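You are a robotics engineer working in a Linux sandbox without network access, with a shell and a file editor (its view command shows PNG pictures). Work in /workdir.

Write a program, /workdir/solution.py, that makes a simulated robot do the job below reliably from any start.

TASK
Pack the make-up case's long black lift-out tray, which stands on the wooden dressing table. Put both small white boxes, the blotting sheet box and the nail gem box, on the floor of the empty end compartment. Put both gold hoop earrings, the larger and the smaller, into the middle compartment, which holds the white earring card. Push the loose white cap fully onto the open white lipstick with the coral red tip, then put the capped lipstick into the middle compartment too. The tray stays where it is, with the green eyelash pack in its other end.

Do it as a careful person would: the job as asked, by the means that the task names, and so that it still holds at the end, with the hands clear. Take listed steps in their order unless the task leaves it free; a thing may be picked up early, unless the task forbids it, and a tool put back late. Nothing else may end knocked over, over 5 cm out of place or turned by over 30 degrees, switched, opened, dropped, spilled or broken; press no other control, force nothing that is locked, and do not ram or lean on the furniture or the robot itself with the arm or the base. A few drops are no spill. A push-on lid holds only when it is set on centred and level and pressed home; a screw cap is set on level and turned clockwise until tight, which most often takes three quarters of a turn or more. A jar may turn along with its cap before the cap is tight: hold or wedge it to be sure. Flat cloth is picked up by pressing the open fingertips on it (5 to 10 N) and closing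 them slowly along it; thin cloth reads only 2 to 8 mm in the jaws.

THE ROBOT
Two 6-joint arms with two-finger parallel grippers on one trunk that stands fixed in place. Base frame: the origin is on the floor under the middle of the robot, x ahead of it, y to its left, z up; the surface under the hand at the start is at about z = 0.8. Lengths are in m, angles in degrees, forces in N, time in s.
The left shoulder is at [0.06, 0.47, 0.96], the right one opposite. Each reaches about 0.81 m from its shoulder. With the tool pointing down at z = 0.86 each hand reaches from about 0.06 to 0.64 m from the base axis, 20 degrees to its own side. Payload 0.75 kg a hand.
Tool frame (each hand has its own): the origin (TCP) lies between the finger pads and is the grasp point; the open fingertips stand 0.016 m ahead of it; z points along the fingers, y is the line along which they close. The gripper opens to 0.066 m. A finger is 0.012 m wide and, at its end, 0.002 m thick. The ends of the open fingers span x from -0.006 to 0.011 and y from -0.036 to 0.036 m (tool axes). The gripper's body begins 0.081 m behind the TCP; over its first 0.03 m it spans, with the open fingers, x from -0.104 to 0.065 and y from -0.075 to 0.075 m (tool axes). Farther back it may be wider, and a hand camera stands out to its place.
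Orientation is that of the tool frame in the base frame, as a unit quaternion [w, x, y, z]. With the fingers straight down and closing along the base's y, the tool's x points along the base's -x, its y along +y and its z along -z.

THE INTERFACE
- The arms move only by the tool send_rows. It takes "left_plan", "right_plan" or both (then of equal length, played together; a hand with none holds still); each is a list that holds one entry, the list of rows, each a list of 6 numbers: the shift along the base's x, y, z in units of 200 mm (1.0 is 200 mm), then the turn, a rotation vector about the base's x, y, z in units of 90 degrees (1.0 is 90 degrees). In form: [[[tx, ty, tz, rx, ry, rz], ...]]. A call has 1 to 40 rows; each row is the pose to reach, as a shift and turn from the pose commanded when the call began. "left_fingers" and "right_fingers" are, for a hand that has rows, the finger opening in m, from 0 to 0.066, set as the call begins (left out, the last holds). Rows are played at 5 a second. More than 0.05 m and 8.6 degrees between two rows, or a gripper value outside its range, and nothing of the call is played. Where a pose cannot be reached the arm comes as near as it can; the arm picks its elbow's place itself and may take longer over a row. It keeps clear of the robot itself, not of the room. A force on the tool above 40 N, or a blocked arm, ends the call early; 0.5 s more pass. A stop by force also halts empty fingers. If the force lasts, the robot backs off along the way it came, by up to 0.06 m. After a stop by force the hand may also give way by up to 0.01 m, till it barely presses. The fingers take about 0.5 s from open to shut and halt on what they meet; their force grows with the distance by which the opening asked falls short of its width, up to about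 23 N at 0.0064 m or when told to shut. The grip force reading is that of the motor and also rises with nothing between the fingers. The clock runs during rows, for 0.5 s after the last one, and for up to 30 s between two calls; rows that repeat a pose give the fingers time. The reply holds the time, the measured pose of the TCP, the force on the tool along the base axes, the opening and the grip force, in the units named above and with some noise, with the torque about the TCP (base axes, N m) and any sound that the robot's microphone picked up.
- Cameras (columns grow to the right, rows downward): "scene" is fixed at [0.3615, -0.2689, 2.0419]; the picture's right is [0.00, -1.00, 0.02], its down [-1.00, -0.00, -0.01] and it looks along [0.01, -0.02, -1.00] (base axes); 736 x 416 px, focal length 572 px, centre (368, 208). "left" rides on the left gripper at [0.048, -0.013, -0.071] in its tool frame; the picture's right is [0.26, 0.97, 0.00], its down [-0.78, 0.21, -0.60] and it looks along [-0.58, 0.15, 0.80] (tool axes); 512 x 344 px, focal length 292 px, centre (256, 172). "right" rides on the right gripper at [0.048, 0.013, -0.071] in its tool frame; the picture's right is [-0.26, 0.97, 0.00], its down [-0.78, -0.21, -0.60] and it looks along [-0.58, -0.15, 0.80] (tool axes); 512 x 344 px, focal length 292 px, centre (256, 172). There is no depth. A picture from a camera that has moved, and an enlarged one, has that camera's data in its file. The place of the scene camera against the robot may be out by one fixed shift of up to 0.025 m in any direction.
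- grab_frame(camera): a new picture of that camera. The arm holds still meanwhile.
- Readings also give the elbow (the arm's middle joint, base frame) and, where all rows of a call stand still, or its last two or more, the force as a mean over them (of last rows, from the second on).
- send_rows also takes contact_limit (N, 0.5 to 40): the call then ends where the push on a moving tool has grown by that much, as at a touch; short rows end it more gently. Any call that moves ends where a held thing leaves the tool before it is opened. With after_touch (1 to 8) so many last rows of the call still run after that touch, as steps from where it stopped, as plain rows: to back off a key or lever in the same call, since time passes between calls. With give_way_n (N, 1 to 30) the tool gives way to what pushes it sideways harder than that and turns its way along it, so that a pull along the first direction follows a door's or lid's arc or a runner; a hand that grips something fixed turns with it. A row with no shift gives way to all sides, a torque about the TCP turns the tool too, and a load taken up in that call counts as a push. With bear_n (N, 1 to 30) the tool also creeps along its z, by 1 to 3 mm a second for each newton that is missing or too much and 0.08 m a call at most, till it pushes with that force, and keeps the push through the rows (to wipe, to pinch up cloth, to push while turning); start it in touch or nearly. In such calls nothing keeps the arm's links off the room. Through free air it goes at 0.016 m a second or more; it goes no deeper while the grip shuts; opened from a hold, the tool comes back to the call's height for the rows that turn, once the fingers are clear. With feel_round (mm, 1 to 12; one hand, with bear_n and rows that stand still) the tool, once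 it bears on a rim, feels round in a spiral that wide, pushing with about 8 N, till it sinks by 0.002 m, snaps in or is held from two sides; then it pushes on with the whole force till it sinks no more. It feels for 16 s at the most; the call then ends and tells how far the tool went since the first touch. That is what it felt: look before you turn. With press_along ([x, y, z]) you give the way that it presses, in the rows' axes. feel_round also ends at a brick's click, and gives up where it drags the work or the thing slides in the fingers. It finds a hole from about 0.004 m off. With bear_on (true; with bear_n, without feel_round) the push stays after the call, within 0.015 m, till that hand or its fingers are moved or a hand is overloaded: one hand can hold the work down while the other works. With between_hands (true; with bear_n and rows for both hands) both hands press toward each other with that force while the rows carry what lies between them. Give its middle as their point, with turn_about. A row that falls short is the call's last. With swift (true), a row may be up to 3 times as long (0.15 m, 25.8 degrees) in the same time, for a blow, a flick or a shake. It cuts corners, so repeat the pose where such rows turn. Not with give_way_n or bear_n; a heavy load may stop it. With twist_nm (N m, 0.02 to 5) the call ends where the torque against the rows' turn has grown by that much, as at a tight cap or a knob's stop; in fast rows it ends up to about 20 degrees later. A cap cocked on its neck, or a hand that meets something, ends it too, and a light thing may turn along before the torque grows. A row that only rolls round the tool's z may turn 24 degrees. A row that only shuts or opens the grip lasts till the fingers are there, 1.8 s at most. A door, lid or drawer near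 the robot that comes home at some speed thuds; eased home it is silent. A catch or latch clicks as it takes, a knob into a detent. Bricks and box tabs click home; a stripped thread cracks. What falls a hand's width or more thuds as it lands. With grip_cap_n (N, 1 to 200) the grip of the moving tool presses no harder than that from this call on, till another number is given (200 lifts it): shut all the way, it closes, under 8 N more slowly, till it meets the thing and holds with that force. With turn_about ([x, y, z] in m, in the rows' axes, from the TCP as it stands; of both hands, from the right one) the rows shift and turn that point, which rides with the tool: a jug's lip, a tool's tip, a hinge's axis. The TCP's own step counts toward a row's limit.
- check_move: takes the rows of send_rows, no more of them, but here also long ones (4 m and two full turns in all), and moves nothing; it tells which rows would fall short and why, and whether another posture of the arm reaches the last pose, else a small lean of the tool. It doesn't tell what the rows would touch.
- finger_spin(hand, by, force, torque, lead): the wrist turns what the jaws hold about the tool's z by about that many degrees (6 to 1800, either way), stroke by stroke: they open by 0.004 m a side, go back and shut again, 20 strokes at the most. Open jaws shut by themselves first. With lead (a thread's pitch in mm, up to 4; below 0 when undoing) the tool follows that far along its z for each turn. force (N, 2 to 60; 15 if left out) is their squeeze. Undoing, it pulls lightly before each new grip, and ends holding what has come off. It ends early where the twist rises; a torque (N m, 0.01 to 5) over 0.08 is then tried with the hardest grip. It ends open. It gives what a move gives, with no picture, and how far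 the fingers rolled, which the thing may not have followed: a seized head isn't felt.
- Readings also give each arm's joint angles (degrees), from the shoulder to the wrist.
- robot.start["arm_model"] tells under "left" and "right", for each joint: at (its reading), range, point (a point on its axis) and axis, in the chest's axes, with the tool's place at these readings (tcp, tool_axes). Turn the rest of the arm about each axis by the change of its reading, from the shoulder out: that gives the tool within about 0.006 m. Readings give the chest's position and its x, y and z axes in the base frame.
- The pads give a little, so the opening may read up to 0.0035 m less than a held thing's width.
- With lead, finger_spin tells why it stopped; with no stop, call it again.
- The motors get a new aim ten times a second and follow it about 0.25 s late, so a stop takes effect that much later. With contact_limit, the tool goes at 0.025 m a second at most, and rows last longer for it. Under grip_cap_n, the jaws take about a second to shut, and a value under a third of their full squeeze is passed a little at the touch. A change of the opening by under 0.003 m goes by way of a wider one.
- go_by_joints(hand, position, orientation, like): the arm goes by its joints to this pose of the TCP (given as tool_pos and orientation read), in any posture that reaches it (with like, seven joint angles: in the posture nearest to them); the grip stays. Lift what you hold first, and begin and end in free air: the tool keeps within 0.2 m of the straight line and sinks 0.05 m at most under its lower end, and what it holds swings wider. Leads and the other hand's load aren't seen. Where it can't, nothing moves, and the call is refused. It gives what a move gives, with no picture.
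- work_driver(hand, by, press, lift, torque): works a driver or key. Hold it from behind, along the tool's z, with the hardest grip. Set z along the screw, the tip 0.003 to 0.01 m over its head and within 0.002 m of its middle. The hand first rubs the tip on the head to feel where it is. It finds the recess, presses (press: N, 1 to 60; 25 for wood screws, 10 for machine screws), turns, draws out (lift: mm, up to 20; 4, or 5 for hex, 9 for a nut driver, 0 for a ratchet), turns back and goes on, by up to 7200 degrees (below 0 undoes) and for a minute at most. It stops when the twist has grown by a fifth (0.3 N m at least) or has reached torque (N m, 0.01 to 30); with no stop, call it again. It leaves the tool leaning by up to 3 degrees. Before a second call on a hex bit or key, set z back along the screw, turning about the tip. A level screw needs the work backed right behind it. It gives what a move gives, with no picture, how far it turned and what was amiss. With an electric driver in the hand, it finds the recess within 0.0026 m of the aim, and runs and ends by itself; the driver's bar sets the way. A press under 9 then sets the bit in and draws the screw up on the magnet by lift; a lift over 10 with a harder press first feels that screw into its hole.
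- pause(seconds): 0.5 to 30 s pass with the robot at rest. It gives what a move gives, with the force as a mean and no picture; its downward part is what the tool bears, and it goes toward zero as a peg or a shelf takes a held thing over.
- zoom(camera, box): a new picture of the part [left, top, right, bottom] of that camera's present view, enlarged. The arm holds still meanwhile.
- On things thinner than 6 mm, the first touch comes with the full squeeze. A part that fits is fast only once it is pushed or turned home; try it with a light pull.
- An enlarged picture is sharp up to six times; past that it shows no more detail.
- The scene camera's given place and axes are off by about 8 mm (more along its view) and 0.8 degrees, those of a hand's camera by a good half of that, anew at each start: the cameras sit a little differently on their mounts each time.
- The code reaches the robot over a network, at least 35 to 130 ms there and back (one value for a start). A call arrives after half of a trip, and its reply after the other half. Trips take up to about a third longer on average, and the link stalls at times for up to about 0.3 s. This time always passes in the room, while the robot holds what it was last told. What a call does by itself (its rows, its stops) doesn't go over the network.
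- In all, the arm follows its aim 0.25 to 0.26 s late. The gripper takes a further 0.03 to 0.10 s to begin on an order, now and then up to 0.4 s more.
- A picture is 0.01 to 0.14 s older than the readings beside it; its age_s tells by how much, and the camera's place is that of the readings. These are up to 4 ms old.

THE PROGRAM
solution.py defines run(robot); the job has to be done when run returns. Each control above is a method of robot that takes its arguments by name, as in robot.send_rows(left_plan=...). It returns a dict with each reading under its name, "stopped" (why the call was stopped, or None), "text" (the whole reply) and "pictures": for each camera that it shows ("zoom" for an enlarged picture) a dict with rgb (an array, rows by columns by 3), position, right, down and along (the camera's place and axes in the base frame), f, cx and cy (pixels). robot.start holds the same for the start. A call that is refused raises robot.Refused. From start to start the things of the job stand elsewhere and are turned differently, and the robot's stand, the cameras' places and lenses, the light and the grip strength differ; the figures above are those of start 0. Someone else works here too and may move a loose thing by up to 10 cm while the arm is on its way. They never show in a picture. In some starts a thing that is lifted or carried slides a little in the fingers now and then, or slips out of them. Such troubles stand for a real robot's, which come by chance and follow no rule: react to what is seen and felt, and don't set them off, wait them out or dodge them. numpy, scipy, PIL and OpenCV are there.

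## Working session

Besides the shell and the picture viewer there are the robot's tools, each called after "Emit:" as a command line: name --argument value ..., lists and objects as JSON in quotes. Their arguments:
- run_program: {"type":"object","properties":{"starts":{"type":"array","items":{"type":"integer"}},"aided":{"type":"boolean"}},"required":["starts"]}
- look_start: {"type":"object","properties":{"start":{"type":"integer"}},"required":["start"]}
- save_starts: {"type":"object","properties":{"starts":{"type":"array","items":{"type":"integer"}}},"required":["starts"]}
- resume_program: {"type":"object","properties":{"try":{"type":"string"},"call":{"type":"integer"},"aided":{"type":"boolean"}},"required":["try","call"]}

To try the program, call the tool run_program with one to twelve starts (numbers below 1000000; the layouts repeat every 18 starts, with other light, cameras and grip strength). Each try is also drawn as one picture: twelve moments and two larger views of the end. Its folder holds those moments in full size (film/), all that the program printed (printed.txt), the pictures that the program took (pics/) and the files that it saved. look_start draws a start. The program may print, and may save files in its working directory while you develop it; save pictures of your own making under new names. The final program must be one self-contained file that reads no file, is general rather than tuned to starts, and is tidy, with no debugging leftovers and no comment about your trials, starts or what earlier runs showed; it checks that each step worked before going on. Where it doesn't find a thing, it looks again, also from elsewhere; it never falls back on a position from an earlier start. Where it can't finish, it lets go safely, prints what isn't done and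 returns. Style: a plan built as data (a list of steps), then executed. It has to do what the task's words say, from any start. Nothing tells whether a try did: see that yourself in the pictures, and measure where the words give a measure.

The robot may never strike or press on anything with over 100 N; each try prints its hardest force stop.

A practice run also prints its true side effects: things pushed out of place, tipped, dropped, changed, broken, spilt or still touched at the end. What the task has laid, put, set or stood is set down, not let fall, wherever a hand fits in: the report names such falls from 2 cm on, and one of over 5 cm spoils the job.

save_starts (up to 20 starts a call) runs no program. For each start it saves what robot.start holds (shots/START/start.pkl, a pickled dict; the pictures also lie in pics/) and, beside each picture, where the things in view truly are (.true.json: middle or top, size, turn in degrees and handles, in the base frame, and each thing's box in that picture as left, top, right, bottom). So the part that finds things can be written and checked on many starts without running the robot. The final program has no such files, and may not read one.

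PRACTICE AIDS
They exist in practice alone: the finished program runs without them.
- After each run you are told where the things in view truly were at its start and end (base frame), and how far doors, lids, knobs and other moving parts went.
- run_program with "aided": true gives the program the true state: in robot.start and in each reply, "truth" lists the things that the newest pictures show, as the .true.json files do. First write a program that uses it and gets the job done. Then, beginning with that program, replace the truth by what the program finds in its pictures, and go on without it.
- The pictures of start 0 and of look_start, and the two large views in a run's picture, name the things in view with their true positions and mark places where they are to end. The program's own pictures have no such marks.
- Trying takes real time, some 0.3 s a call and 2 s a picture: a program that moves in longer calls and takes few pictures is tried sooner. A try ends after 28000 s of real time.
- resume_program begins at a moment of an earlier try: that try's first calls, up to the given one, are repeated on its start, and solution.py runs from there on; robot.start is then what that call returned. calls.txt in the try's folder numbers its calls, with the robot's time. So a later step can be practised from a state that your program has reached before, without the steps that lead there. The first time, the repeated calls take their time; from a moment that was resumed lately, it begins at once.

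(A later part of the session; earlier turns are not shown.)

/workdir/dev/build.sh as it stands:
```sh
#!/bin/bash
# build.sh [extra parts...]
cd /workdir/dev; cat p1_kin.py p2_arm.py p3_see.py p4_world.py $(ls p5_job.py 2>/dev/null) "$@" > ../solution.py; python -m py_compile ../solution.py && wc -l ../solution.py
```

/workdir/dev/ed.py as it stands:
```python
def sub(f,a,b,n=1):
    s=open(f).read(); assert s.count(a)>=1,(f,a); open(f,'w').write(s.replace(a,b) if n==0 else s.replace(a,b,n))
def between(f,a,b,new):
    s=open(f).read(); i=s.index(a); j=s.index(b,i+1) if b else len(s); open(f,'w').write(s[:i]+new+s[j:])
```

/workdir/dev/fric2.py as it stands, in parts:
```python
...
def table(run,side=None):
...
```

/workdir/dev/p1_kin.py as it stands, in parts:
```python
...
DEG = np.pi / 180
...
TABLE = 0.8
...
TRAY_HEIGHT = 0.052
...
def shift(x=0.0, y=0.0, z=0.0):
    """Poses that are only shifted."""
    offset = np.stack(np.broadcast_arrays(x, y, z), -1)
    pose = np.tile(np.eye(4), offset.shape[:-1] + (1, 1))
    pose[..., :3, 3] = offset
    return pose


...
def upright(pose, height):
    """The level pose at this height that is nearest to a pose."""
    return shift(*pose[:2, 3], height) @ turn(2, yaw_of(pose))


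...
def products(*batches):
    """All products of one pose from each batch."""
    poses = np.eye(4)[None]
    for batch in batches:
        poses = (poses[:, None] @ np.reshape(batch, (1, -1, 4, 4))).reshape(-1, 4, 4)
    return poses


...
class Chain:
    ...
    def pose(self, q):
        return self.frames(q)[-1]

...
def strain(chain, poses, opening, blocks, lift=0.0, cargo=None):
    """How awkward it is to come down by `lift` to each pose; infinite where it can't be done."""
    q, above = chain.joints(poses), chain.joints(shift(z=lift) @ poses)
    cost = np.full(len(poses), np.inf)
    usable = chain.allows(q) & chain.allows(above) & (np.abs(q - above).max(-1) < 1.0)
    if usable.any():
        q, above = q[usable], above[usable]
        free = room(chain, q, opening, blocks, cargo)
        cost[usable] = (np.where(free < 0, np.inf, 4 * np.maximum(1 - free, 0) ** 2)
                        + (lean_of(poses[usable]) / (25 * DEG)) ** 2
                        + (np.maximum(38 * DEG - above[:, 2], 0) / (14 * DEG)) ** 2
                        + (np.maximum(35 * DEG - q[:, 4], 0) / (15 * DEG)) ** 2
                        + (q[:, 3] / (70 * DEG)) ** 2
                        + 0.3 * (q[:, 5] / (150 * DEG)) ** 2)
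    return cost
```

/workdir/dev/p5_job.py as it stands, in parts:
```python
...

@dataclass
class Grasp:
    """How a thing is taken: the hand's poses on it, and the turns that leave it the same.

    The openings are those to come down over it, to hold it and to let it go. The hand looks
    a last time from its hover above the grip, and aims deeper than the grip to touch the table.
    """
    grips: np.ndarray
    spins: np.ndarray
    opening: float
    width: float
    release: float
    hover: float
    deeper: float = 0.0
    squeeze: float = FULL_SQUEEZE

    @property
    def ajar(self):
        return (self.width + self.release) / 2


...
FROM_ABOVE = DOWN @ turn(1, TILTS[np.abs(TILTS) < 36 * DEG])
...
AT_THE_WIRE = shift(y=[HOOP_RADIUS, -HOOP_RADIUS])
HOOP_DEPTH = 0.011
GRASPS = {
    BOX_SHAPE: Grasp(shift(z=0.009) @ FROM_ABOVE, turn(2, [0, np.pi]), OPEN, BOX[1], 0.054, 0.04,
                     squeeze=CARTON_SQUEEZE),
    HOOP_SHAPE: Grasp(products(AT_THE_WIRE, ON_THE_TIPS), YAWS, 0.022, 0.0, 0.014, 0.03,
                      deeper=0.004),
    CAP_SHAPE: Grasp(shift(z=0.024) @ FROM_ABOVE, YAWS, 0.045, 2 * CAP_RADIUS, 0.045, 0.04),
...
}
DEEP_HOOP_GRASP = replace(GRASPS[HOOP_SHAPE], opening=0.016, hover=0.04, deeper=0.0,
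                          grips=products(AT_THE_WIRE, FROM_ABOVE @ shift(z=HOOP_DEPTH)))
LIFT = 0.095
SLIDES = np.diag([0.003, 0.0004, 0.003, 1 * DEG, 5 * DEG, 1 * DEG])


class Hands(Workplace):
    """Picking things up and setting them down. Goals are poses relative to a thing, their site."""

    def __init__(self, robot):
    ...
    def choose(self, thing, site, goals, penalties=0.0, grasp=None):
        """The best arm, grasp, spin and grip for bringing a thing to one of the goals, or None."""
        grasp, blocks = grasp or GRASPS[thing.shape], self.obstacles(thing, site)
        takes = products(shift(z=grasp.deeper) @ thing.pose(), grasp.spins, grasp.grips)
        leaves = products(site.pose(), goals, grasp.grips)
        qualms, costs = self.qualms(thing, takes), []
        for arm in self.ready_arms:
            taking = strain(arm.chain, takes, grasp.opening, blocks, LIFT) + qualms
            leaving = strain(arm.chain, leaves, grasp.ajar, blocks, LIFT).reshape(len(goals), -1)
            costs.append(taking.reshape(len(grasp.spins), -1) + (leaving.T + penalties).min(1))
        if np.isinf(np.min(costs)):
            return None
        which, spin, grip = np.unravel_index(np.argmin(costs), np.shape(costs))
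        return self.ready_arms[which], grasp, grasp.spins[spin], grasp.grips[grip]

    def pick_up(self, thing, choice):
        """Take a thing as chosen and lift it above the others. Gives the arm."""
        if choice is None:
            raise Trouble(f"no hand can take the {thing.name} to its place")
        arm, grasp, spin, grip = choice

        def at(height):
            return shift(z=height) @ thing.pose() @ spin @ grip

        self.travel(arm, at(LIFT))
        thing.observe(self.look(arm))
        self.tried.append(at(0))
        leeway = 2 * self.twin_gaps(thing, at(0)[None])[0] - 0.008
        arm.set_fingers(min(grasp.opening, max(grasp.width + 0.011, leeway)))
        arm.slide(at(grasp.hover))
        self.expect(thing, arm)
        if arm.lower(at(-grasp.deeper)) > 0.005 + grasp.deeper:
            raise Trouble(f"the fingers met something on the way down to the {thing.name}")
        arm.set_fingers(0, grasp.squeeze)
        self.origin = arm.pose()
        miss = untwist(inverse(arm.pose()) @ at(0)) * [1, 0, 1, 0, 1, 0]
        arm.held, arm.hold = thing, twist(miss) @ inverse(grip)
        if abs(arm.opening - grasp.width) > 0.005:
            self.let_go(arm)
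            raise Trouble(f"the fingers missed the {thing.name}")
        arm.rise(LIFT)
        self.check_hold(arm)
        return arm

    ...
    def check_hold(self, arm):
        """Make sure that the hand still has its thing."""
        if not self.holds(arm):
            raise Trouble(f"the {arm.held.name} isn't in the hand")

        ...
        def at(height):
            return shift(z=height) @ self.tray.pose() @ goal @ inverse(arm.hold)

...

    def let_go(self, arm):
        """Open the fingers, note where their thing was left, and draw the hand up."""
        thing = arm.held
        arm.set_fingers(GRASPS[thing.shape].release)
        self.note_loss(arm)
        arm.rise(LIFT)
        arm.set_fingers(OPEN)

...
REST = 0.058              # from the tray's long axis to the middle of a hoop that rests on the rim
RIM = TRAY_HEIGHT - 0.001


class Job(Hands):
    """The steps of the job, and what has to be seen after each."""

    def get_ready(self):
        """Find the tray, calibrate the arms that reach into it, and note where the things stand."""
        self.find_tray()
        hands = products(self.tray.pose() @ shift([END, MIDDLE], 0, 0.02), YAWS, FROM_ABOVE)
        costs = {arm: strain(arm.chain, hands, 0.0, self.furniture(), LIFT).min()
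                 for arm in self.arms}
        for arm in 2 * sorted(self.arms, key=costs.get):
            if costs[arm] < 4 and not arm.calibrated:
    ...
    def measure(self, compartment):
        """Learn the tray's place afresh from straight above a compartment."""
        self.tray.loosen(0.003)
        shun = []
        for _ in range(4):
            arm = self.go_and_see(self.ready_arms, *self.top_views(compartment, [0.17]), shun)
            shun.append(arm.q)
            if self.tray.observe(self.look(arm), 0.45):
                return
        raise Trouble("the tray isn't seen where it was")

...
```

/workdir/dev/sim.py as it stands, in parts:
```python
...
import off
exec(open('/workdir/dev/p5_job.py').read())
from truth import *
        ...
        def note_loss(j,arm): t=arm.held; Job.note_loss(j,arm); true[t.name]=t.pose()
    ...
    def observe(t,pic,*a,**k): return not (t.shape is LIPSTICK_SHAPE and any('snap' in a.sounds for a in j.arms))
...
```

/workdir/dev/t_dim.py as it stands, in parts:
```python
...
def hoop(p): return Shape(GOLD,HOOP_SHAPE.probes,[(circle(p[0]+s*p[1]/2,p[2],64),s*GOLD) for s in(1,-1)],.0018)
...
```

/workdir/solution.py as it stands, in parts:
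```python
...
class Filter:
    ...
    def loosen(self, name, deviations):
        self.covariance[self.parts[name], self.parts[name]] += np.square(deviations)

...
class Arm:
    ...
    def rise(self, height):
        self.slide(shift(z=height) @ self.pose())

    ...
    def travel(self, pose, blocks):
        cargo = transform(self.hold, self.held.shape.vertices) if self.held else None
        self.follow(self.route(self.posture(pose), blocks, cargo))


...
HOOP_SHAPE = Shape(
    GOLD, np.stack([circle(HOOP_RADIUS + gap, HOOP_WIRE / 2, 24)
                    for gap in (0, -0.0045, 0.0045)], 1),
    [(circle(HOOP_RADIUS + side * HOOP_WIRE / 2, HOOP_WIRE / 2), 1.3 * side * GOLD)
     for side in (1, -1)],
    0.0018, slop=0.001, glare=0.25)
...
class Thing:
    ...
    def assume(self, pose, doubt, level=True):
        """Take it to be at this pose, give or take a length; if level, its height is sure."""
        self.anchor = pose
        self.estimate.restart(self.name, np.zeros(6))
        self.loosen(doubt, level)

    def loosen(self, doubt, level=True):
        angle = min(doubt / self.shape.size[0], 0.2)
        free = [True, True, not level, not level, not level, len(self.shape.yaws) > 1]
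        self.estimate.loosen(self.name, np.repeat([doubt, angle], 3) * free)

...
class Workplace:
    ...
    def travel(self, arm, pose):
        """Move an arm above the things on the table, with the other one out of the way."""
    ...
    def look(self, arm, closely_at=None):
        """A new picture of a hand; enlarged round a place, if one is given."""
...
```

```bash
cd /workdir; rm -rf dev_bak7; cp -r dev dev_bak7; cd dev; cat > /tmp/e.py <<'E'
from ed import *
f='p5_job.py'
sub(f,'''    The openings are those to come down over it, to hold it and to let it go. The hand looks
    a last time from its hover above the grip, and aims deeper than the grip to touch the table.
    """''','''    The openings are those to come down over it, to hold it and to let it go. The hand comes
    from its lift above the grip, looks a last time from its hover, and may aim deeper than the
    grip to touch the table.
    """''')
sub(f,'''@dataclass
class Grasp:''','''LIFT = 0.095
RIM = TRAY_HEIGHT - 0.001
RIM_LIFT = 0.056


@dataclass
class Grasp:''')
sub(f,'''    deeper: float = 0.0
''','''    deeper: float = 0.0
    lift: float = LIFT
''')
sub(f,'''DEEP_HOOP_GRASP = replace(GRASPS[HOOP_SHAPE], opening=0.016, hover=0.04, deeper=0.0,
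                          grips=products(AT_THE_WIRE, FROM_ABOVE @ shift(z=HOOP_DEPTH)))
LIFT = 0.095
''','''DEEP_HOOP_GRASP = replace(GRASPS[HOOP_SHAPE], opening=0.014, hover=0.04, deeper=0.0, lift=RIM_LIFT,
                          grips=products(AT_THE_WIRE, FROM_ABOVE @ shift(z=HOOP_DEPTH)))
''')
sub(f,"strain(arm.chain, takes, grasp.opening, blocks, LIFT) + qualms","strain(arm.chain, takes, grasp.opening, blocks, grasp.lift) + qualms")
sub(f,'''        self.travel(arm, at(LIFT))
        thing.observe(self.look(arm))''','''        self.travel(arm, at(grasp.lift))
        thing.observe(self.look(arm))''')
sub(f,'''        arm.rise(LIFT)
        self.check_hold(arm)
        return arm''','''        arm.rise(grasp.lift)
        self.check_hold(arm)
        return arm''')
sub(f,'''    def let_go(self, arm):''','''    def let_go(self, arm, lift=LIFT):''')
sub(f,'''        self.note_loss(arm)
        arm.rise(LIFT)''','''        self.note_loss(arm)
        arm.rise(lift)''')
sub(f,'''        self.let_go(arm)
        hoop.assume(upright(hoop.pose(), TABLE + RIM), 0.005)
''','''        self.let_go(arm, RIM_LIFT)
        hoop.assume(upright(hoop.pose(), TABLE + RIM), 0.005)
        hoop.observe(self.look(arm))
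''')
sub(f,'''RIM = TRAY_HEIGHT - 0.001


class Job''','''

class Job''')
sub(f,"self.tray.loosen(0.003)","self.tray.loosen(0.004)")
sub('p1_kin.py',"np.maximum(38 * DEG - above[:, 2], 0)","np.maximum(42 * DEG - above[:, 2], 0)")
E
PYTHONPATH=. python /tmp/e.py; grep -n "PRESSES = " -A6 p5_job.py; ./build.sh; awk 'length>100' ../solution.py; time python sim.py 'range(18)' '[0]' 2>&1 | cut -c1-200
```

```text
224:PRESSES = (12, 20, 28)    # N
225-REST = 0.058              # from the tray's long axis to the middle of a hoop that rests on the rim
226-
227-
228-class Job(Hands):
229-    """The steps of the job, and what has to be seen after each."""
230-
1886 ../solution.py
0 0 OK t=261 cpu 12 ready r | r0 | r15 | r15 | r5 | r0 | r5 | r0
1 0 OK t=274 cpu 14 ready lr | l0 | l0 | l0 | l0 | r0 | r5 | r0
2 0 OK t=279 cpu 13 ready lr | l0 | l0 | l10 | l5 | r0 | r5 | r15
3 0 OK t=344 cpu 16 ready lr | l5 | l0 | l5 | l5 | r20 | l5 | r0 | While trying to put the capped lipstick into the middle compartment: the hand can't bring the lipstick to its place. | r20
4 0 OK t=266 cpu 13 ready lr | l10 | l0 | l30 | r10 | r15 | r15 | r0
5 0 OK t=265 cpu 13 ready lr | l0 | l0 | l25 | r5 | r5 | r0 | r0
6 0 OK t=353 cpu 15 ready lr | l10 | r0 | l10 | r0 | l15 | r5 | r0 | r5 | r10
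7 0 OK t=269 cpu 12 ready l | l0 | l0 | l5 | l5 | l25 | l5 | l0
8 0 OK t=266 cpu 12 ready lr | l10 | l0 | l30 | r5 | r10 | r0 | r0
9 0 OK t=334 cpu 15 ready lr | l5 | r0 | l5 | r0 | l0 | r5 | r0 | r5 | r0
10 0 OK t=286 cpu 14 ready lr | l0 | l0 | l20 | r5 | r0 | r5 | r25
11 0 OK t=285 cpu 11 ready lr | l0 | l0 | l25 | l20 | r0 | r5 | r0
12 0 OK t=303 cpu 12 ready lr | l5 | l0 | l25 | r5 | r15 | r5 | r0
13 0 OK t=269 cpu 12 ready lr | l0 | l0 | l25 | r5 | r0 | r5 | r0
14 0 OK t=273 cpu 12 ready lr | l0 | l0 | l15 | l10 | r5 | r5 | r10
15 0 OK t=272 cpu 12 ready lr | l5 | l0 | l25 | l5 | r0 | r10 | r0
16 0 OK t=320 cpu 14 ready lr | l5 | r0 | l5 | r0 | l0 | r5 | r0 | r5 | r10
17 0 OK t=291 cpu 13 ready lr | l10 | l5 | l30 | r5 | r10 | r5 | r0
real	3m54.748s
user	3m44.843s
sys	0m6.182s
```

Emit:
run_program --starts '[110,111,112,113,114,115,116,117,118,119]'

```text
start 110: the program ran to its end; ended at 445 s after 291 calls; force stops 0; side effects: none; picture: runs/035_start110/film.png
truly, at the start (base frame, m): blotting sheet box middle [0.294, 0.343, 0.811], turned 87.0 degrees; lift-out tray card compartment top [0.34, 0.146, 0.803], turned -105.0 degrees; nail gem box middle [0.449, 0.287, 0.811], turned -118.0 degrees; hoop earring middle [0.536, -0.309, 0.802], turned 24.0 degrees; lift-out tray jewellery compartment top [0.31, 0.031, 0.803], turned -105.0 degrees; hoop earring middle [0.48, 0.169, 0.802], turned -111.0 degrees; lipstick middle [0.457, -0.236, 0.833], turned -107.0 degrees; false eyelash pack middle [0.28, -0.084, 0.812], turned -103.0 degrees; lipstick cap middle [0.27, -0.2, 0.823], turned -90.0 degrees; lift-out tray middle [0.31, 0.031, 0.826], turned -105.0 degrees; earring card middle [0.337, 0.024, 0.803], turned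 -91.0 degrees; make-up case left latch middle [0.532, -0.034, 1.267], turned to -0.0 degrees (shut 0.0, open 120.0); make-up case plain lid middle [0.672, -0.129, 1.139], turned to -0.0 degrees (shut 0.0, open 92.0); bronzer compact lid middle [0.54, 0.3, 0.813], turned to -0.0 degrees (shut 0.0, open 120.0); bronzer compact middle [0.54, 0.3, 0.804], turned -90.0 degrees; make-up case upper handle-side tray middle [0.672, 0.032, 1.045], slid to 0.0 (shut 0.0, open 0.115)
truly, at the end (base frame, m): blotting sheet box middle [0.38, 0.135, 0.814], turned 76.0 degrees; lift-out tray card compartment top [0.338, 0.147, 0.803], turned -104.0 degrees; nail gem box middle [0.318, 0.151, 0.814], turned -105.0 degrees; hoop earring middle [0.329, 0.011, 0.805], turned 14.0 degrees; lift-out tray jewellery compartment top [0.309, 0.032, 0.803], turned -104.0 degrees; hoop earring middle [0.334, 0.034, 0.808], turned -29.0 degrees; lipstick middle [0.265, 0.017, 0.836], turned -46.0 degrees; lipstick cap middle [0.265, 0.017, 0.853], turned -147.0 degrees; false eyelash pack middle [0.28, -0.084, 0.812], turned -102.0 degrees; lift-out tray middle [0.309, 0.032, 0.826], turned -104.0 degrees; earring card middle [0.337, 0.026, 0.803], turned -90.0 degrees
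truly, parts that move: make-up case left latch turns from 0 (shut) to 120 (open) degrees: -0 at the start, -0 to -0 on the way, -0 at the end; make-up case plain lid turns from 0 (shut) to 92 (open) degrees: -0 at the start, -0 to -0 on the way, -0 at the end; bronzer compact lid turns from 0 (shut) to 120 (open) degrees: -0 at the start, -0 to -0 on the way, -0 at the end; make-up case upper handle-side tray slides from 0 (shut) to 115 (open) mm: 0 at the start, 0 to 0 on the way, 0 at the end; make-up case handle lid turns from 0 (shut) to 92 (open) degrees: -0 at the start, -0 to -0 on the way, -0 at the end
The tray is packed.

start 111: the program ran to its end; ended at 629 s after 413 calls; force stops 0; side effects: none; picture: runs/035_start111/film.png
truly, at the start (base frame, m): blotting sheet box middle [0.307, 0.357, 0.811], turned 18.0 degrees; lift-out tray card compartment top [0.331, -0.017, 0.803], turned 74.0 degrees; nail gem box middle [0.445, 0.397, 0.811], turned 149.0 degrees; hoop earring middle [0.633, -0.241, 0.802], turned 16.0 degrees; lift-out tray jewellery compartment top [0.363, 0.098, 0.803], turned 74.0 degrees; hoop earring middle [0.582, 0.266, 0.802], turned -95.0 degrees; lipstick middle [0.407, -0.278, 0.833], turned -69.0 degrees; lipstick cap middle [0.32, -0.15, 0.823], turned -90.0 degrees; lift-out tray middle [0.363, 0.098, 0.826], turned 74.0 degrees; earring card middle [0.336, 0.105, 0.803], turned 88.0 degrees; false eyelash pack middle [0.395, 0.213, 0.812], turned 76.0 degrees; make-up case left latch middle [0.582, 0.016, 1.267], turned to -0.0 degrees (shut 0.0, open 120.0); make-up case plain lid middle [0.722, -0.079, 1.139], turned to -0.0 degrees (shut 0.0, open 92.0); bronzer compact lid middle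 [0.59, 0.35, 0.813], turned to -0.0 degrees (shut 0.0, open 120.0); make-up case handle lid middle [0.722, 0.118, 1.14], turned to -0.0 degrees (shut 0.0, open 92.0); bronzer compact middle [0.59, 0.35, 0.804], turned -90.0 degrees
truly, at the end (base frame, m): blotting sheet box middle [0.374, -0.023, 0.814], turned -106.0 degrees; lift-out tray card compartment top [0.331, -0.017, 0.803], turned 74.0 degrees; nail gem box middle [0.312, -0.012, 0.814], turned 74.0 degrees; hoop earring middle [0.339, 0.093, 0.805], turned 59.0 degrees; lift-out tray jewellery compartment top [0.363, 0.098, 0.803], turned 74.0 degrees; hoop earring middle [0.342, 0.116, 0.808], turned 127.0 degrees; lipstick middle [0.393, 0.065, 0.836], turned -69.0 degrees; earring card middle [0.336, 0.105, 0.803], turned 88.0 degrees; lift-out tray middle [0.363, 0.098, 0.826], turned 74.0 degrees; lipstick cap middle [0.393, 0.065, 0.853], turned -104.0 degrees; false eyelash pack middle [0.395, 0.212, 0.812], turned 76.0 degrees
truly, parts that move: make-up case left latch turns from 0 (shut) to 120 (open) degrees: -0 at the start, -0 to -0 on the way, -0 at the end; make-up case plain lid turns from 0 (shut) to 92 (open) degrees: -0 at the start, -0 to -0 on the way, -0 at the end; bronzer compact lid turns from 0 (shut) to 120 (open) degrees: -0 at the start, -0 to -0 on the way, -0 at the end; make-up case handle lid turns from 0 (shut) to 92 (open) degrees: -0 at the start, -0 to -0 on the way, -0 at the end
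While trying to put the second hoop into the middle compartment: stopped in row 4 (left hand): the held thing left the tool; the commanded pose is now the measured one.
While trying to put the second hoop into the middle compartment: stopped in row 21 (left hand): the held thing left the tool; the commanded pose is now the measured one.
While trying to put the capped lipstick into the middle compartment: the hand can't bring the lipstick to its place.
The tray is packed.

start 112: the program ran to its end; ended at 630 s after 411 calls; force stops 0; side effects: none; picture: runs/035_start112/film.png
truly, at the start (base frame, m): blotting sheet box middle [0.255, 0.349, 0.811], turned 119.0 degrees; lift-out tray card compartment top [0.345, 0.058, 0.803], turned -82.0 degrees; nail gem box middle [0.341, 0.223, 0.811], turned 12.0 degrees; hoop earring middle [0.466, -0.424, 0.802], turned 179.0 degrees; lift-out tray jewellery compartment top [0.362, -0.06, 0.803], turned -82.0 degrees; hoop earring middle [0.579, 0.069, 0.802], turned -163.0 degrees; lipstick middle [0.231, -0.251, 0.833], turned 147.0 degrees; make-up case left latch middle [0.532, -0.134, 1.267], turned to -0.0 degrees (shut 0.0, open 120.0); lift-out tray middle [0.362, -0.06, 0.826], turned -82.0 degrees; earring card middle [0.39, -0.056, 0.803], turned -68.0 degrees; bronzer compact lid middle [0.54, 0.2, 0.813], turned to -0.0 degrees (shut 0.0, open 120.0); bronzer compact middle [0.54, 0.2, 0.804], turned -90.0 degrees; lipstick cap middle [0.27, -0.3, 0.823], turned -90.0 degrees; false eyelash pack middle [0.379, -0.178, 0.812], turned -80.0 degrees; rinsing bowl middle [0.54, 0.34, 0.828], turned -90.0 degrees; brow gel cap middle [0.63, 0.191, 0.808], turned 90.0 degrees
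truly, at the end (base frame, m): blotting sheet box middle [0.367, 0.063, 0.814], turned 98.0 degrees; lift-out tray card compartment top [0.347, 0.058, 0.803], turned -82.0 degrees; nail gem box middle [0.305, 0.048, 0.814], turned -82.0 degrees; hoop earring middle [0.384, -0.042, 0.807], turned 13.0 degrees; lift-out tray jewellery compartment top [0.364, -0.06, 0.803], turned -82.0 degrees; hoop earring middle [0.384, -0.072, 0.805], turned 137.0 degrees; lipstick middle [0.329, -0.087, 0.836], turned 172.0 degrees; lipstick cap middle [0.329, -0.087, 0.853], turned -75.0 degrees; false eyelash pack middle [0.38, -0.177, 0.812], turned -80.0 degrees; lift-out tray middle [0.364, -0.06, 0.826], turned -82.0 degrees; earring card middle [0.391, -0.056, 0.803], turned -68.0 degrees
truly, parts that move: make-up case left latch turns from 0 (shut) to 120 (open) degrees: -0 at the start, -0 to -0 on the way, -0 at the end; bronzer compact lid turns from 0 (shut) to 120 (open) degrees: -0 at the start, -0 to -0 on the way, -0 at the end; make-up case plain lid turns from 0 (shut) to 92 (open) degrees: -0 at the start, -0 to -0 on the way, -0 at the end; make-up case upper plain-side tray slides from 0 (shut) to 115 (open) mm: 0 at the start, 0 to 0 on the way, 0 at the end; make-up case handle lid turns from 0 (shut) to 92 (open) degrees: -0 at the start, -0 to -0 on the way, -0 at the end; brush holder flap turns from 0 (shut) to 145 (open) degrees: 140.4 at the start, 140.4 to 140.4 on the way, 140.4 at the end; straightener arm turns from 0 (shut) to 7 (open) degrees: -0 at the start, -0 to -0 on the way, -0 at the end
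While trying to push the first box aside: the first box isn't seen where it was.
The tray is packed.

start 113: the program ran to its end; ended at 482 s after 329 calls; force stops 0; side effects: none; picture: runs/035_start113/film.png
truly, at the start (base frame, m): blotting sheet box middle [0.306, 0.246, 0.811], turned 115.0 degrees; lift-out tray card compartment top [0.35, 0.019, 0.803], turned -90.0 degrees; nail gem box middle [0.388, 0.141, 0.811], turned 106.0 degrees; hoop earring middle [0.443, -0.516, 0.802], turned -104.0 degrees; lift-out tray jewellery compartment top [0.35, -0.1, 0.803], turned -90.0 degrees; hoop earring middle [0.477, 0.06, 0.802], turned 86.0 degrees; lipstick middle [0.298, -0.389, 0.833], turned 104.0 degrees; lift-out tray middle [0.35, -0.1, 0.826], turned -90.0 degrees; eyeshadow palette lid middle [0.606, -0.242, 1.052], turned to -0.0 degrees (shut 0.0, open 120.0); earring card middle [0.378, -0.1, 0.803], turned -76.0 degrees; make-up case left latch middle [0.532, -0.184, 1.267], turned to -0.0 degrees (shut 0.0, open 120.0); make-up case plain lid middle [0.672, -0.279, 1.139], turned to -0.0 degrees (shut 0.0, open 92.0); lipstick cap middle [0.27, -0.35, 0.823], turned -90.0 degrees; make-up case upper plain-side tray middle [0.672, -0.243, 1.045], slid to 0.0 (shut 0.0, open 0.115); false eyelash pack middle [0.35, -0.219, 0.812], turned -88.0 degrees; bronzer compact lid middle [0.54, 0.15, 0.813], turned to -0.0 degrees (shut 0.0, open 120.0)
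truly, at the end (base frame, m): blotting sheet box middle [0.393, 0.018, 0.814], turned 90.0 degrees; lift-out tray card compartment top [0.349, 0.019, 0.803], turned -90.0 degrees; nail gem box middle [0.329, 0.018, 0.814], turned 91.0 degrees; hoop earring middle [0.374, -0.088, 0.805], turned 16.0 degrees; lift-out tray jewellery compartment top [0.35, -0.1, 0.803], turned -90.0 degrees; hoop earring middle [0.374, -0.113, 0.808], turned 89.0 degrees; lipstick middle [0.309, -0.13, 0.836], turned 149.0 degrees; lipstick cap middle [0.309, -0.13, 0.853], turned -63.0 degrees; false eyelash pack middle [0.35, -0.219, 0.812], turned -88.0 degrees; lift-out tray middle [0.35, -0.1, 0.826], turned -90.0 degrees; earring card middle [0.377, -0.1, 0.803], turned -76.0 degrees
truly, parts that move: eyeshadow palette lid turns from 0 (shut) to 120 (open) degrees: -0 at the start, -0 to -0 on the way, -0 at the end; make-up case left latch turns from 0 (shut) to 120 (open) degrees: -0 at the start, -0 to -0 on the way, -0 at the end; make-up case plain lid turns from 0 (shut) to 92 (open) degrees: -0 at the start, -0 to -0 on the way, -0 at the end; make-up case upper plain-side tray slides from 0 (shut) to 115 (open) mm: 0 at the start, 0 to 0 on the way, 0 at the end; bronzer compact lid turns from 0 (shut) to 120 (open) degrees: -0 at the start, -0 to -0 on the way, -0 at the end; make-up case handle lid turns from 0 (shut) to 92 (open) degrees: -0 at the start, -0 to -0 on the way, -0 at the end; make-up case handle turns from 0 (shut) to 88 (open) degrees: 0 at the start, 0 to 0 on the way, 0 at the end; straightener arm turns from 0 (shut) to 7 (open) degrees: -0 at the start, -0 to -0 on the way, -0 at the end
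While trying to put the first hoop into the middle compartment: the first hoop isn't seen where it was.
The tray is packed.

start 114: the program ran to its end; ended at 595 s after 394 calls; force stops 0; side effects: none; picture: runs/035_start114/film.png
truly, at the start (base frame, m): blotting sheet box middle [0.32, 0.193, 0.811], turned -85.0 degrees; lift-out tray card compartment top [0.297, -0.166, 0.803], turned 76.0 degrees; nail gem box middle [0.389, 0.304, 0.811], turned 1.0 degrees; hoop earring middle [0.572, -0.403, 0.802], turned -89.0 degrees; lift-out tray jewellery compartment top [0.326, -0.05, 0.803], turned 76.0 degrees; hoop earring middle [0.525, 0.088, 0.802], turned 171.0 degrees; lipstick middle [0.408, -0.293, 0.833], turned 37.0 degrees; false eyelash pack middle [0.355, 0.065, 0.812], turned 78.0 degrees; lift-out tray middle [0.326, -0.05, 0.826], turned 76.0 degrees; earring card middle [0.299, -0.043, 0.803], turned 90.0 degrees; make-up case left latch middle [0.532, -0.134, 1.267], turned to -0.0 degrees (shut 0.0, open 120.0); bronzer compact lid middle [0.54, 0.2, 0.813], turned to -0.0 degrees (shut 0.0, open 120.0); bronzer compact middle [0.54, 0.2, 0.804], turned -90.0 degrees; lipstick cap middle [0.27, -0.3, 0.823], turned -90.0 degrees; make-up case handle lid middle [0.672, -0.032, 1.14], turned to -0.0 degrees (shut 0.0, open 92.0); make-up case plain lid middle [0.672, -0.229, 1.139], turned to -0.0 degrees (shut 0.0, open 92.0)
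truly, at the end (base frame, m): blotting sheet box middle [0.278, -0.161, 0.814], turned -104.0 degrees; lift-out tray card compartment top [0.297, -0.166, 0.803], turned 76.0 degrees; nail gem box middle [0.339, -0.176, 0.814], turned -104.0 degrees; hoop earring middle [0.293, -0.056, 0.805], turned 32.0 degrees; lift-out tray jewellery compartment top [0.326, -0.05, 0.803], turned 76.0 degrees; hoop earring middle [0.308, -0.029, 0.808], turned 80.0 degrees; lipstick middle [0.357, -0.078, 0.836], turned 45.0 degrees; lipstick cap middle [0.357, -0.078, 0.853], turned 141.0 degrees; earring card middle [0.299, -0.043, 0.803], turned 90.0 degrees; lift-out tray middle [0.326, -0.05, 0.826], turned 76.0 degrees; false eyelash pack middle [0.355, 0.065, 0.812], turned 78.0 degrees
truly, parts that move: make-up case left latch turns from 0 (shut) to 120 (open) degrees: -0 at the start, -0 to -0 on the way, -0 at the end; bronzer compact lid turns from 0 (shut) to 120 (open) degrees: -0 at the start, -0 to -0 on the way, -0 at the end; make-up case handle lid turns from 0 (shut) to 92 (open) degrees: -0 at the start, -0 to -0 on the way, -0 at the end; make-up case plain lid turns from 0 (shut) to 92 (open) degrees: -0 at the start, -0 to -0 on the way, -0 at the end; make-up case upper plain-side tray slides from 0 (shut) to 115 (open) mm: 0 at the start, 0 to 0 on the way, 0 at the end; make-up case handle turns from 0 (shut) to 88 (open) degrees: 0 at the start, 0 to 0 on the way, 0 at the end; straightener arm turns from 0 (shut) to 7 (open) degrees: -0 at the start, -0 to -0 on the way, -0 at the end
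While trying to put the first box into the end compartment: the first box isn't seen where it was.
The tray is packed.

start 115: the program ran to its end; ended at 445 s after 298 calls; force stops 0; side effects: none; picture: runs/035_start115/film.png
truly, at the start (base frame, m): blotting sheet box middle [0.376, 0.755, 0.811], turned -16.0 degrees; lift-out tray card compartment top [0.332, 0.393, 0.803], turned 91.0 degrees; nail gem box middle [0.451, 0.847, 0.811], turned 170.0 degrees; hoop earring middle [0.609, 0.208, 0.802], turned -53.0 degrees; lift-out tray jewellery compartment top [0.331, 0.512, 0.803], turned 91.0 degrees; hoop earring middle [0.559, 0.633, 0.802], turned -94.0 degrees; lipstick middle [0.392, 0.213, 0.833], turned -6.0 degrees; make-up case left latch middle [0.582, 0.416, 1.267], turned to -0.0 degrees (shut 0.0, open 120.0); lipstick cap middle [0.32, 0.25, 0.823], turned -90.0 degrees; lift-out tray middle [0.331, 0.512, 0.826], turned 91.0 degrees; earring card middle [0.303, 0.512, 0.803], turned 105.0 degrees; false eyelash pack middle [0.33, 0.631, 0.812], turned 93.0 degrees; make-up case plain lid middle [0.722, 0.321, 1.139], turned to -0.0 degrees (shut 0.0, open 92.0)
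truly, at the end (base frame, m): blotting sheet box middle [0.311, 0.395, 0.814], turned -89.0 degrees; lift-out tray card compartment top [0.332, 0.393, 0.803], turned 91.0 degrees; nail gem box middle [0.375, 0.395, 0.814], turned 91.0 degrees; hoop earring middle [0.309, 0.525, 0.805], turned -15.0 degrees; lift-out tray jewellery compartment top [0.33, 0.512, 0.803], turned 91.0 degrees; hoop earring middle [0.308, 0.503, 0.808], turned -158.0 degrees; lipstick middle [0.369, 0.491, 0.836], turned 55.0 degrees
truly, parts that move: make-up case left latch turns from 0 (shut) to 120 (open) degrees: -0 at the start, -0 to -0 on the way, -0 at the end; make-up case plain lid turns from 0 (shut) to 92 (open) degrees: -0 at the start, -0 to -0 on the way, -0 at the end; make-up case upper handle-side tray slides from 0 (shut) to 115 (open) mm: 0 at the start, 0 to 0 on the way, 0 at the end; make-up case handle lid turns from 0 (shut) to 92 (open) degrees: -0 at the start, -0 to -0 on the way, -0 at the end; bronzer compact lid turns from 0 (shut) to 120 (open) degrees: -0 at the start, -0 to -0 on the way, -0 at the end; straightener arm turns from 0 (shut) to 7 (open) degrees: -0 at the start, -0 to -0 on the way, -0 at the end
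While trying to put the first hoop into the middle compartment: stopped in row 9 (left hand): the held thing left the tool; the commanded pose is now the measured one.
The tray is packed.

start 116: the program ran to its end; ended at 458 s after 293 calls; force stops 0; side effects: none; picture: runs/035_start116/film.png
truly, at the start (base frame, m): blotting sheet box middle [0.335, 0.186, 0.811], turned 16.0 degrees; lift-out tray card compartment top [0.4, 0.019, 0.803], turned -90.0 degrees; nail gem box middle [0.486, 0.197, 0.811], turned -88.0 degrees; hoop earring middle [0.4, -0.454, 0.802], turned -104.0 degrees; lift-out tray jewellery compartment top [0.4, -0.1, 0.803], turned -90.0 degrees; hoop earring middle [0.579, 0.058, 0.802], turned -17.0 degrees; lipstick middle [0.467, -0.469, 0.833], turned -149.0 degrees; lipstick cap middle [0.32, -0.35, 0.823], turned -90.0 degrees; false eyelash pack middle [0.4, -0.219, 0.812], turned -88.0 degrees; lift-out tray middle [0.4, -0.1, 0.826], turned -90.0 degrees; earring card middle [0.428, -0.1, 0.803], turned -76.0 degrees; make-up case left latch middle [0.582, -0.184, 1.267], turned to -0.0 degrees (shut 0.0, open 120.0); make-up case plain lid middle [0.722, -0.279, 1.139], turned to -0.0 degrees (shut 0.0, open 92.0); bronzer compact lid middle [0.59, 0.15, 0.813], turned to -0.0 degrees (shut 0.0, open 120.0); bronzer compact middle [0.59, 0.15, 0.804], turned -90.0 degrees
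truly, at the end (base frame, m): blotting sheet box middle [0.379, 0.019, 0.814], turned -89.0 degrees; lift-out tray card compartment top [0.399, 0.02, 0.803], turned -89.0 degrees; nail gem box middle [0.442, 0.017, 0.814], turned -89.0 degrees; hoop earring middle [0.424, -0.114, 0.808], turned -28.0 degrees; lift-out tray jewellery compartment top [0.401, -0.099, 0.803], turned -89.0 degrees; hoop earring middle [0.428, -0.089, 0.805], turned -56.0 degrees; lipstick middle [0.372, -0.126, 0.836], turned -105.0 degrees; lipstick cap middle [0.372, -0.126, 0.853], turned -76.0 degrees; false eyelash pack middle [0.403, -0.218, 0.812], turned -87.0 degrees; lift-out tray middle [0.401, -0.099, 0.826], turned -89.0 degrees; earring card middle [0.43, -0.098, 0.803], turned -75.0 degrees
truly, parts that move: make-up case left latch turns from 0 (shut) to 120 (open) degrees: -0 at the start, -0 to -0 on the way, -0 at the end; make-up case plain lid turns from 0 (shut) to 92 (open) degrees: -0 at the start, -0 to -0 on the way, -0 at the end; bronzer compact lid turns from 0 (shut) to 120 (open) degrees: -0 at the start, -0 to -0 on the way, -0 at the end; make-up case handle lid turns from 0 (shut) to 92 (open) degrees: -0 at the start, -0 to -0 on the way, -0 at the end; make-up case lower handle-side tray slides from 0 (shut) to 115 (open) mm: 0 at the start, 0 to 0 on the way, 0 at the end
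The tray is packed.

start 117: the program ran to its end; ended at 562 s after 381 calls; force stops 1, the hardest at 40 N; side effects: none; picture: runs/035_start117/film.png
truly, at the start (base frame, m): blotting sheet box middle [0.321, 0.243, 0.811], turned 178.0 degrees; lift-out tray card compartment top [0.317, -0.161, 0.803], turned 89.0 degrees; nail gem box middle [0.342, 0.356, 0.811], turned 153.0 degrees; hoop earring middle [0.439, -0.336, 0.802], turned 64.0 degrees; hoop earring middle [0.435, 0.195, 0.802], turned -106.0 degrees; lipstick middle [0.348, -0.366, 0.833], turned 14.0 degrees; false eyelash pack middle [0.319, 0.077, 0.812], turned 91.0 degrees; lift-out tray middle [0.318, -0.042, 0.826], turned 89.0 degrees; earring card middle [0.29, -0.042, 0.803], turned 103.0 degrees; lipstick cap middle [0.27, -0.25, 0.823], turned -90.0 degrees; make-up case left latch middle [0.532, -0.084, 1.267], turned to -0.0 degrees (shut 0.0, open 120.0); make-up case handle lid middle [0.672, 0.018, 1.14], turned to -0.0 degrees (shut 0.0, open 92.0); bronzer compact lid middle [0.54, 0.25, 0.813], turned to -0.0 degrees (shut 0.0, open 120.0); bronzer compact middle [0.54, 0.25, 0.804], turned -90.0 degrees; make-up case plain lid middle [0.672, -0.179, 1.139], turned to -0.0 degrees (shut 0.0, open 92.0); make-up case middle [0.672, -0.082, 0.965], turned 0.0 degrees
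truly, at the end (base frame, m): blotting sheet box middle [0.359, -0.161, 0.814], turned 89.0 degrees; lift-out tray card compartment top [0.315, -0.161, 0.803], turned 89.0 degrees; nail gem box middle [0.295, -0.162, 0.814], turned 89.0 degrees; hoop earring middle [0.294, -0.031, 0.808], turned -79.0 degrees; lift-out tray jewellery compartment top [0.317, -0.042, 0.803], turned 89.0 degrees; hoop earring middle [0.294, -0.053, 0.805], turned 117.0 degrees; lipstick middle [0.355, -0.069, 0.836], turned 60.0 degrees; earring card middle [0.29, -0.042, 0.803], turned 103.0 degrees; lipstick cap middle [0.355, -0.069, 0.853], turned -89.0 degrees; false eyelash pack middle [0.319, 0.077, 0.812], turned 91.0 degrees; lift-out tray middle [0.317, -0.042, 0.826], turned 89.0 degrees
truly, parts that move: make-up case left latch turns from 0 (shut) to 120 (open) degrees: -0 at the start, -0 to -0 on the way, -0 at the end; make-up case handle lid turns from 0 (shut) to 92 (open) degrees: -0 at the start, -0 to -0 on the way, -0 at the end; bronzer compact lid turns from 0 (shut) to 120 (open) degrees: -0 at the start, -0 to -0 on the way, -0 at the end; make-up case plain lid turns from 0 (shut) to 92 (open) degrees: -0 at the start, -0 to -0 on the way, -0 at the end
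While trying to put the second hoop into the middle compartment: the fingers missed the second hoop.
The tray is packed.

start 118: the program ran to its end; ended at 549 s after 360 calls; force stops 0; side effects: none; picture: runs/035_start118/film.png
truly, at the start (base frame, m): blotting sheet box middle [0.33, 0.244, 0.811], turned 31.0 degrees; lift-out tray card compartment top [0.36, 0.038, 0.803], turned -109.0 degrees; nail gem box middle [0.445, 0.191, 0.811], turned -100.0 degrees; hoop earring middle [0.507, -0.386, 0.802], turned -41.0 degrees; lift-out tray jewellery compartment top [0.321, -0.075, 0.803], turned -109.0 degrees; hoop earring middle [0.528, 0.091, 0.802], turned 47.0 degrees; lipstick middle [0.447, -0.303, 0.833], turned -148.0 degrees; lift-out tray middle [0.321, -0.075, 0.826], turned -109.0 degrees; make-up case plain lid middle [0.672, -0.229, 1.139], turned to -0.0 degrees (shut 0.0, open 92.0); earring card middle [0.347, -0.084, 0.803], turned -95.0 degrees; lipstick cap middle [0.27, -0.3, 0.823], turned -90.0 degrees; make-up case left latch middle [0.532, -0.134, 1.267], turned to -0.0 degrees (shut 0.0, open 120.0); false eyelash pack middle [0.282, -0.188, 0.812], turned -107.0 degrees; bronzer compact lid middle [0.54, 0.2, 0.813], turned to -0.0 degrees (shut 0.0, open 120.0); bronzer compact middle [0.54, 0.2, 0.804], turned -90.0 degrees; make-up case upper handle-side tray middle [0.672, -0.068, 1.045], slid to 0.0 (shut 0.0, open 0.115)
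truly, at the end (base frame, m): blotting sheet box middle [0.339, 0.044, 0.814], turned 71.0 degrees; lift-out tray card compartment top [0.359, 0.038, 0.803], turned -109.0 degrees; nail gem box middle [0.4, 0.025, 0.814], turned -109.0 degrees; hoop earring middle [0.348, -0.072, 0.805], turned -147.0 degrees; lift-out tray jewellery compartment top [0.321, -0.075, 0.803], turned -109.0 degrees; hoop earring middle [0.336, -0.094, 0.808], turned 12.0 degrees; lipstick middle [0.277, -0.086, 0.836], turned -2.0 degrees; lipstick cap middle [0.277, -0.086, 0.853], turned -128.0 degrees; false eyelash pack middle [0.282, -0.187, 0.812], turned -107.0 degrees; lift-out tray middle [0.321, -0.075, 0.826], turned -109.0 degrees; earring card middle [0.347, -0.084, 0.803], turned -95.0 degrees
truly, parts that move: make-up case plain lid turns from 0 (shut) to 92 (open) degrees: -0 at the start, -0 to -0 on the way, -0 at the end; make-up case left latch turns from 0 (shut) to 120 (open) degrees: -0 at the start, -0 to -0 on the way, -0 at the end; bronzer compact lid turns from 0 (shut) to 120 (open) degrees: -0 at the start, -0 to -0 on the way, -0 at the end; make-up case upper handle-side tray slides from 0 (shut) to 115 (open) mm: 0 at the start, 0 to 0 on the way, 0 at the end; make-up case handle lid turns from 0 (shut) to 92 (open) degrees: -0 at the start, -0 to -0 on the way, -0 at the end
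While trying to put the first hoop into the middle compartment: stopped in row 10 (right hand): the held thing left the tool; the commanded pose is now the measured one.
While trying to put the first hoop into the middle compartment: stopped in row 3 (right hand): the held thing left the tool; the commanded pose is now the measured one.
The tray is packed.

start 119: the program crashed; ended at 261 s after 173 calls; force stops 0; side effects: hoop was dropped, not set down; hoop earring was let fall 9 cm into its place; picture: runs/035_start119/film.png
truly, at the start (base frame, m): blotting sheet box middle [0.448, 0.368, 0.811], turned -52.0 degrees; lift-out tray card compartment top [0.409, 0.082, 0.803], turned -102.0 degrees; nail gem box middle [0.458, 0.241, 0.811], turned 177.0 degrees; hoop earring middle [0.489, -0.292, 0.802], turned -10.0 degrees; lift-out tray jewellery compartment top [0.385, -0.035, 0.803], turned -102.0 degrees; hoop earring middle [0.591, 0.123, 0.802], turned -165.0 degrees; lipstick middle [0.387, -0.388, 0.833], turned -147.0 degrees; lipstick cap middle [0.32, -0.25, 0.823], turned -90.0 degrees; false eyelash pack middle [0.361, -0.152, 0.812], turned -100.0 degrees; lift-out tray middle [0.385, -0.035, 0.826], turned -102.0 degrees; earring card middle [0.412, -0.041, 0.803], turned -88.0 degrees; make-up case left latch middle [0.582, -0.084, 1.267], turned to -0.0 degrees (shut 0.0, open 120.0); make-up case plain lid middle [0.722, -0.179, 1.139], turned to -0.0 degrees (shut 0.0, open 92.0); make-up case middle [0.722, -0.082, 0.965], turned 0.0 degrees; make-up case handle lid middle [0.722, 0.018, 1.14], turned to -0.0 degrees (shut 0.0, open 92.0)
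truly, at the end (base frame, m): blotting sheet box middle [0.45, 0.074, 0.814], turned -101.0 degrees; lift-out tray card compartment top [0.408, 0.082, 0.803], turned -101.0 degrees; nail gem box middle [0.387, 0.085, 0.814], turned 79.0 degrees; hoop earring middle [0.489, -0.292, 0.802], turned -10.0 degrees; lift-out tray jewellery compartment top [0.384, -0.034, 0.803], turned -101.0 degrees; hoop earring middle [0.609, 0.21, 0.811], turned -118.0 degrees; lipstick middle [0.387, -0.388, 0.833], turned -147.0 degrees; bronzer compact lid middle [0.59, 0.25, 0.813], turned to -0.0 degrees (shut 0.0, open 120.0); bronzer compact middle [0.59, 0.25, 0.804], turned -90.0 degrees; brow gel cap middle [0.68, 0.241, 0.808], turned 90.0 degrees; brow gel middle [0.68, 0.261, 0.808], turned 90.0 degrees; rinsing bowl middle [0.59, 0.39, 0.828], turned -90.0 degrees; cleansing water bottle cap middle [0.7, 0.415, 0.956], turned -90.0 degrees; earring card middle [0.412, -0.04, 0.803], turned -87.0 degrees; lift-out tray middle [0.384, -0.034, 0.826], turned -101.0 degrees; cleansing water bottle middle [0.7, 0.415, 0.88], turned -90.0 degrees
truly, parts that move: make-up case left latch turns from 0 (shut) to 120 (open) degrees: -0 at the start, -0 to -0 on the way, -0 at the end; make-up case plain lid turns from 0 (shut) to 92 (open) degrees: -0 at the start, -0 to -0 on the way, -0 at the end; make-up case handle lid turns from 0 (shut) to 92 (open) degrees: -0 at the start, -0 to -0 on the way, -0 at the end; bronzer compact lid turns from 0 (shut) to 120 (open) degrees: -0 at the start, -0 to -0 on the way, -0 at the end; make-up case lower handle-side tray slides from 0 (shut) to 115 (open) mm: 0 at the start, 0 to 0 on the way, 0 at the end
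While trying to put the first hoop into the middle compartment: the first hoop isn't seen where it was.
While trying to put the first hoop into the middle compartment: stopped in row 9 (left hand): the held thing left the tool; the commanded pose is now the measured one.
Traceback (most recent call last):
  File "solution.py", line 1881, in run
    left = execute(job, PLAN)
  File "solution.py", line 1867, in execute
    acted |= carry_out(job, left[0])
             ~~~~~~~~~^^^^^^^^^^^^^^
  File "solution.py", line 1851, in carry_out
    job.search(thing)
    ~~~~~~~~~~^^^^^^^
  File "solution.py", line 1355, in search
    if not (any(way(thing) for way in ways) or self.search_at(thing, self.leads(thing))):
            ~~~^^^^^^^^^^^^^^^^^^^^^^^^^^^^
  File "solution.py", line 1355, in <genexpr>
    if not (any(way(thing) for way in ways) or self.search_at(thing, self.leads(thing))):
                ~~~^^^^^^^
  File "solution.py", line 1342, in search_tumbled
    pictures[-1].hide_outline(twin.shape, twin.pose())
    ~~~~~~~~~~~~~~~~~~~~~~~~~^^^^^^^^^^^^^^^^^^^^^^^^^
  File "solution.py", line 763, in hide_outline
    pose = self.track(shape, pose, np.diag(np.repeat([0.002, 0.04], 3))).pose
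           ~~~~~~~~~~^^^^^^^^^^^^^^^^^^^^^^^^^^^^^^^^^^^^^^^^^^^^^^^^^^^
  File "solution.py", line 899, in track
    return self.fit(shape, pose, spread, self.home_in(shape, pose, spread))
           ~~~~~~~~^^^^^^^^^^^^^^^^^^^^^^^^^^^^^^^^^^^^^^^^^^^^^^^^^^^^^^^^
  File "solution.py", line 882, in fit
    edges, in_view, found = self.edges(pixels, normals, colours, reach)
                            ~~~~~~~~~~^^^^^^^^^^^^^^^^^^^^^^^^^^^^^^^^^
  File "solution.py", line 858, in edges
    profiles = self.sample(self.rgb, pixels[:, None] + steps[:, None] * normals[:, None])
  File "solution.py", line 773, in sample
    values = cv2.remap(image, where, None, cv2.INTER_LINEAR, borderValue=(np.nan,) * 4)
cv2.error: OpenCV(4.12.0) /io/opencv/modules/imgproc/src/imgwarp.cpp:1713: error: (-215:Assertion failed) dst.cols < SHRT_MAX && dst.rows < SHRT_MAX && src.cols < SHRT_MAX && src.rows < SHRT_MAX in function 'remap'
```

```bash
cd /workdir/runs/035_start119; ls pics | tail -8; tail -12 calls.txt | cut -c1-200
```

```text
196_left.json
196_left.png
198_left.json
198_left.png
200_left.json
200_left.png
203_left.json
203_left.png
162 242.6 s send_rows
163 244.8 s send_rows
164 247.1 s send_rows
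165 248.7 s send_rows
166 252.7 s send_rows
167 252.8 s grab_frame
168 254.5 s send_rows
169 254.5 s grab_frame
170 257.0 s send_rows
171 257.0 s grab_frame
172 260.8 s send_rows
173 260.8 s grab_frame
```

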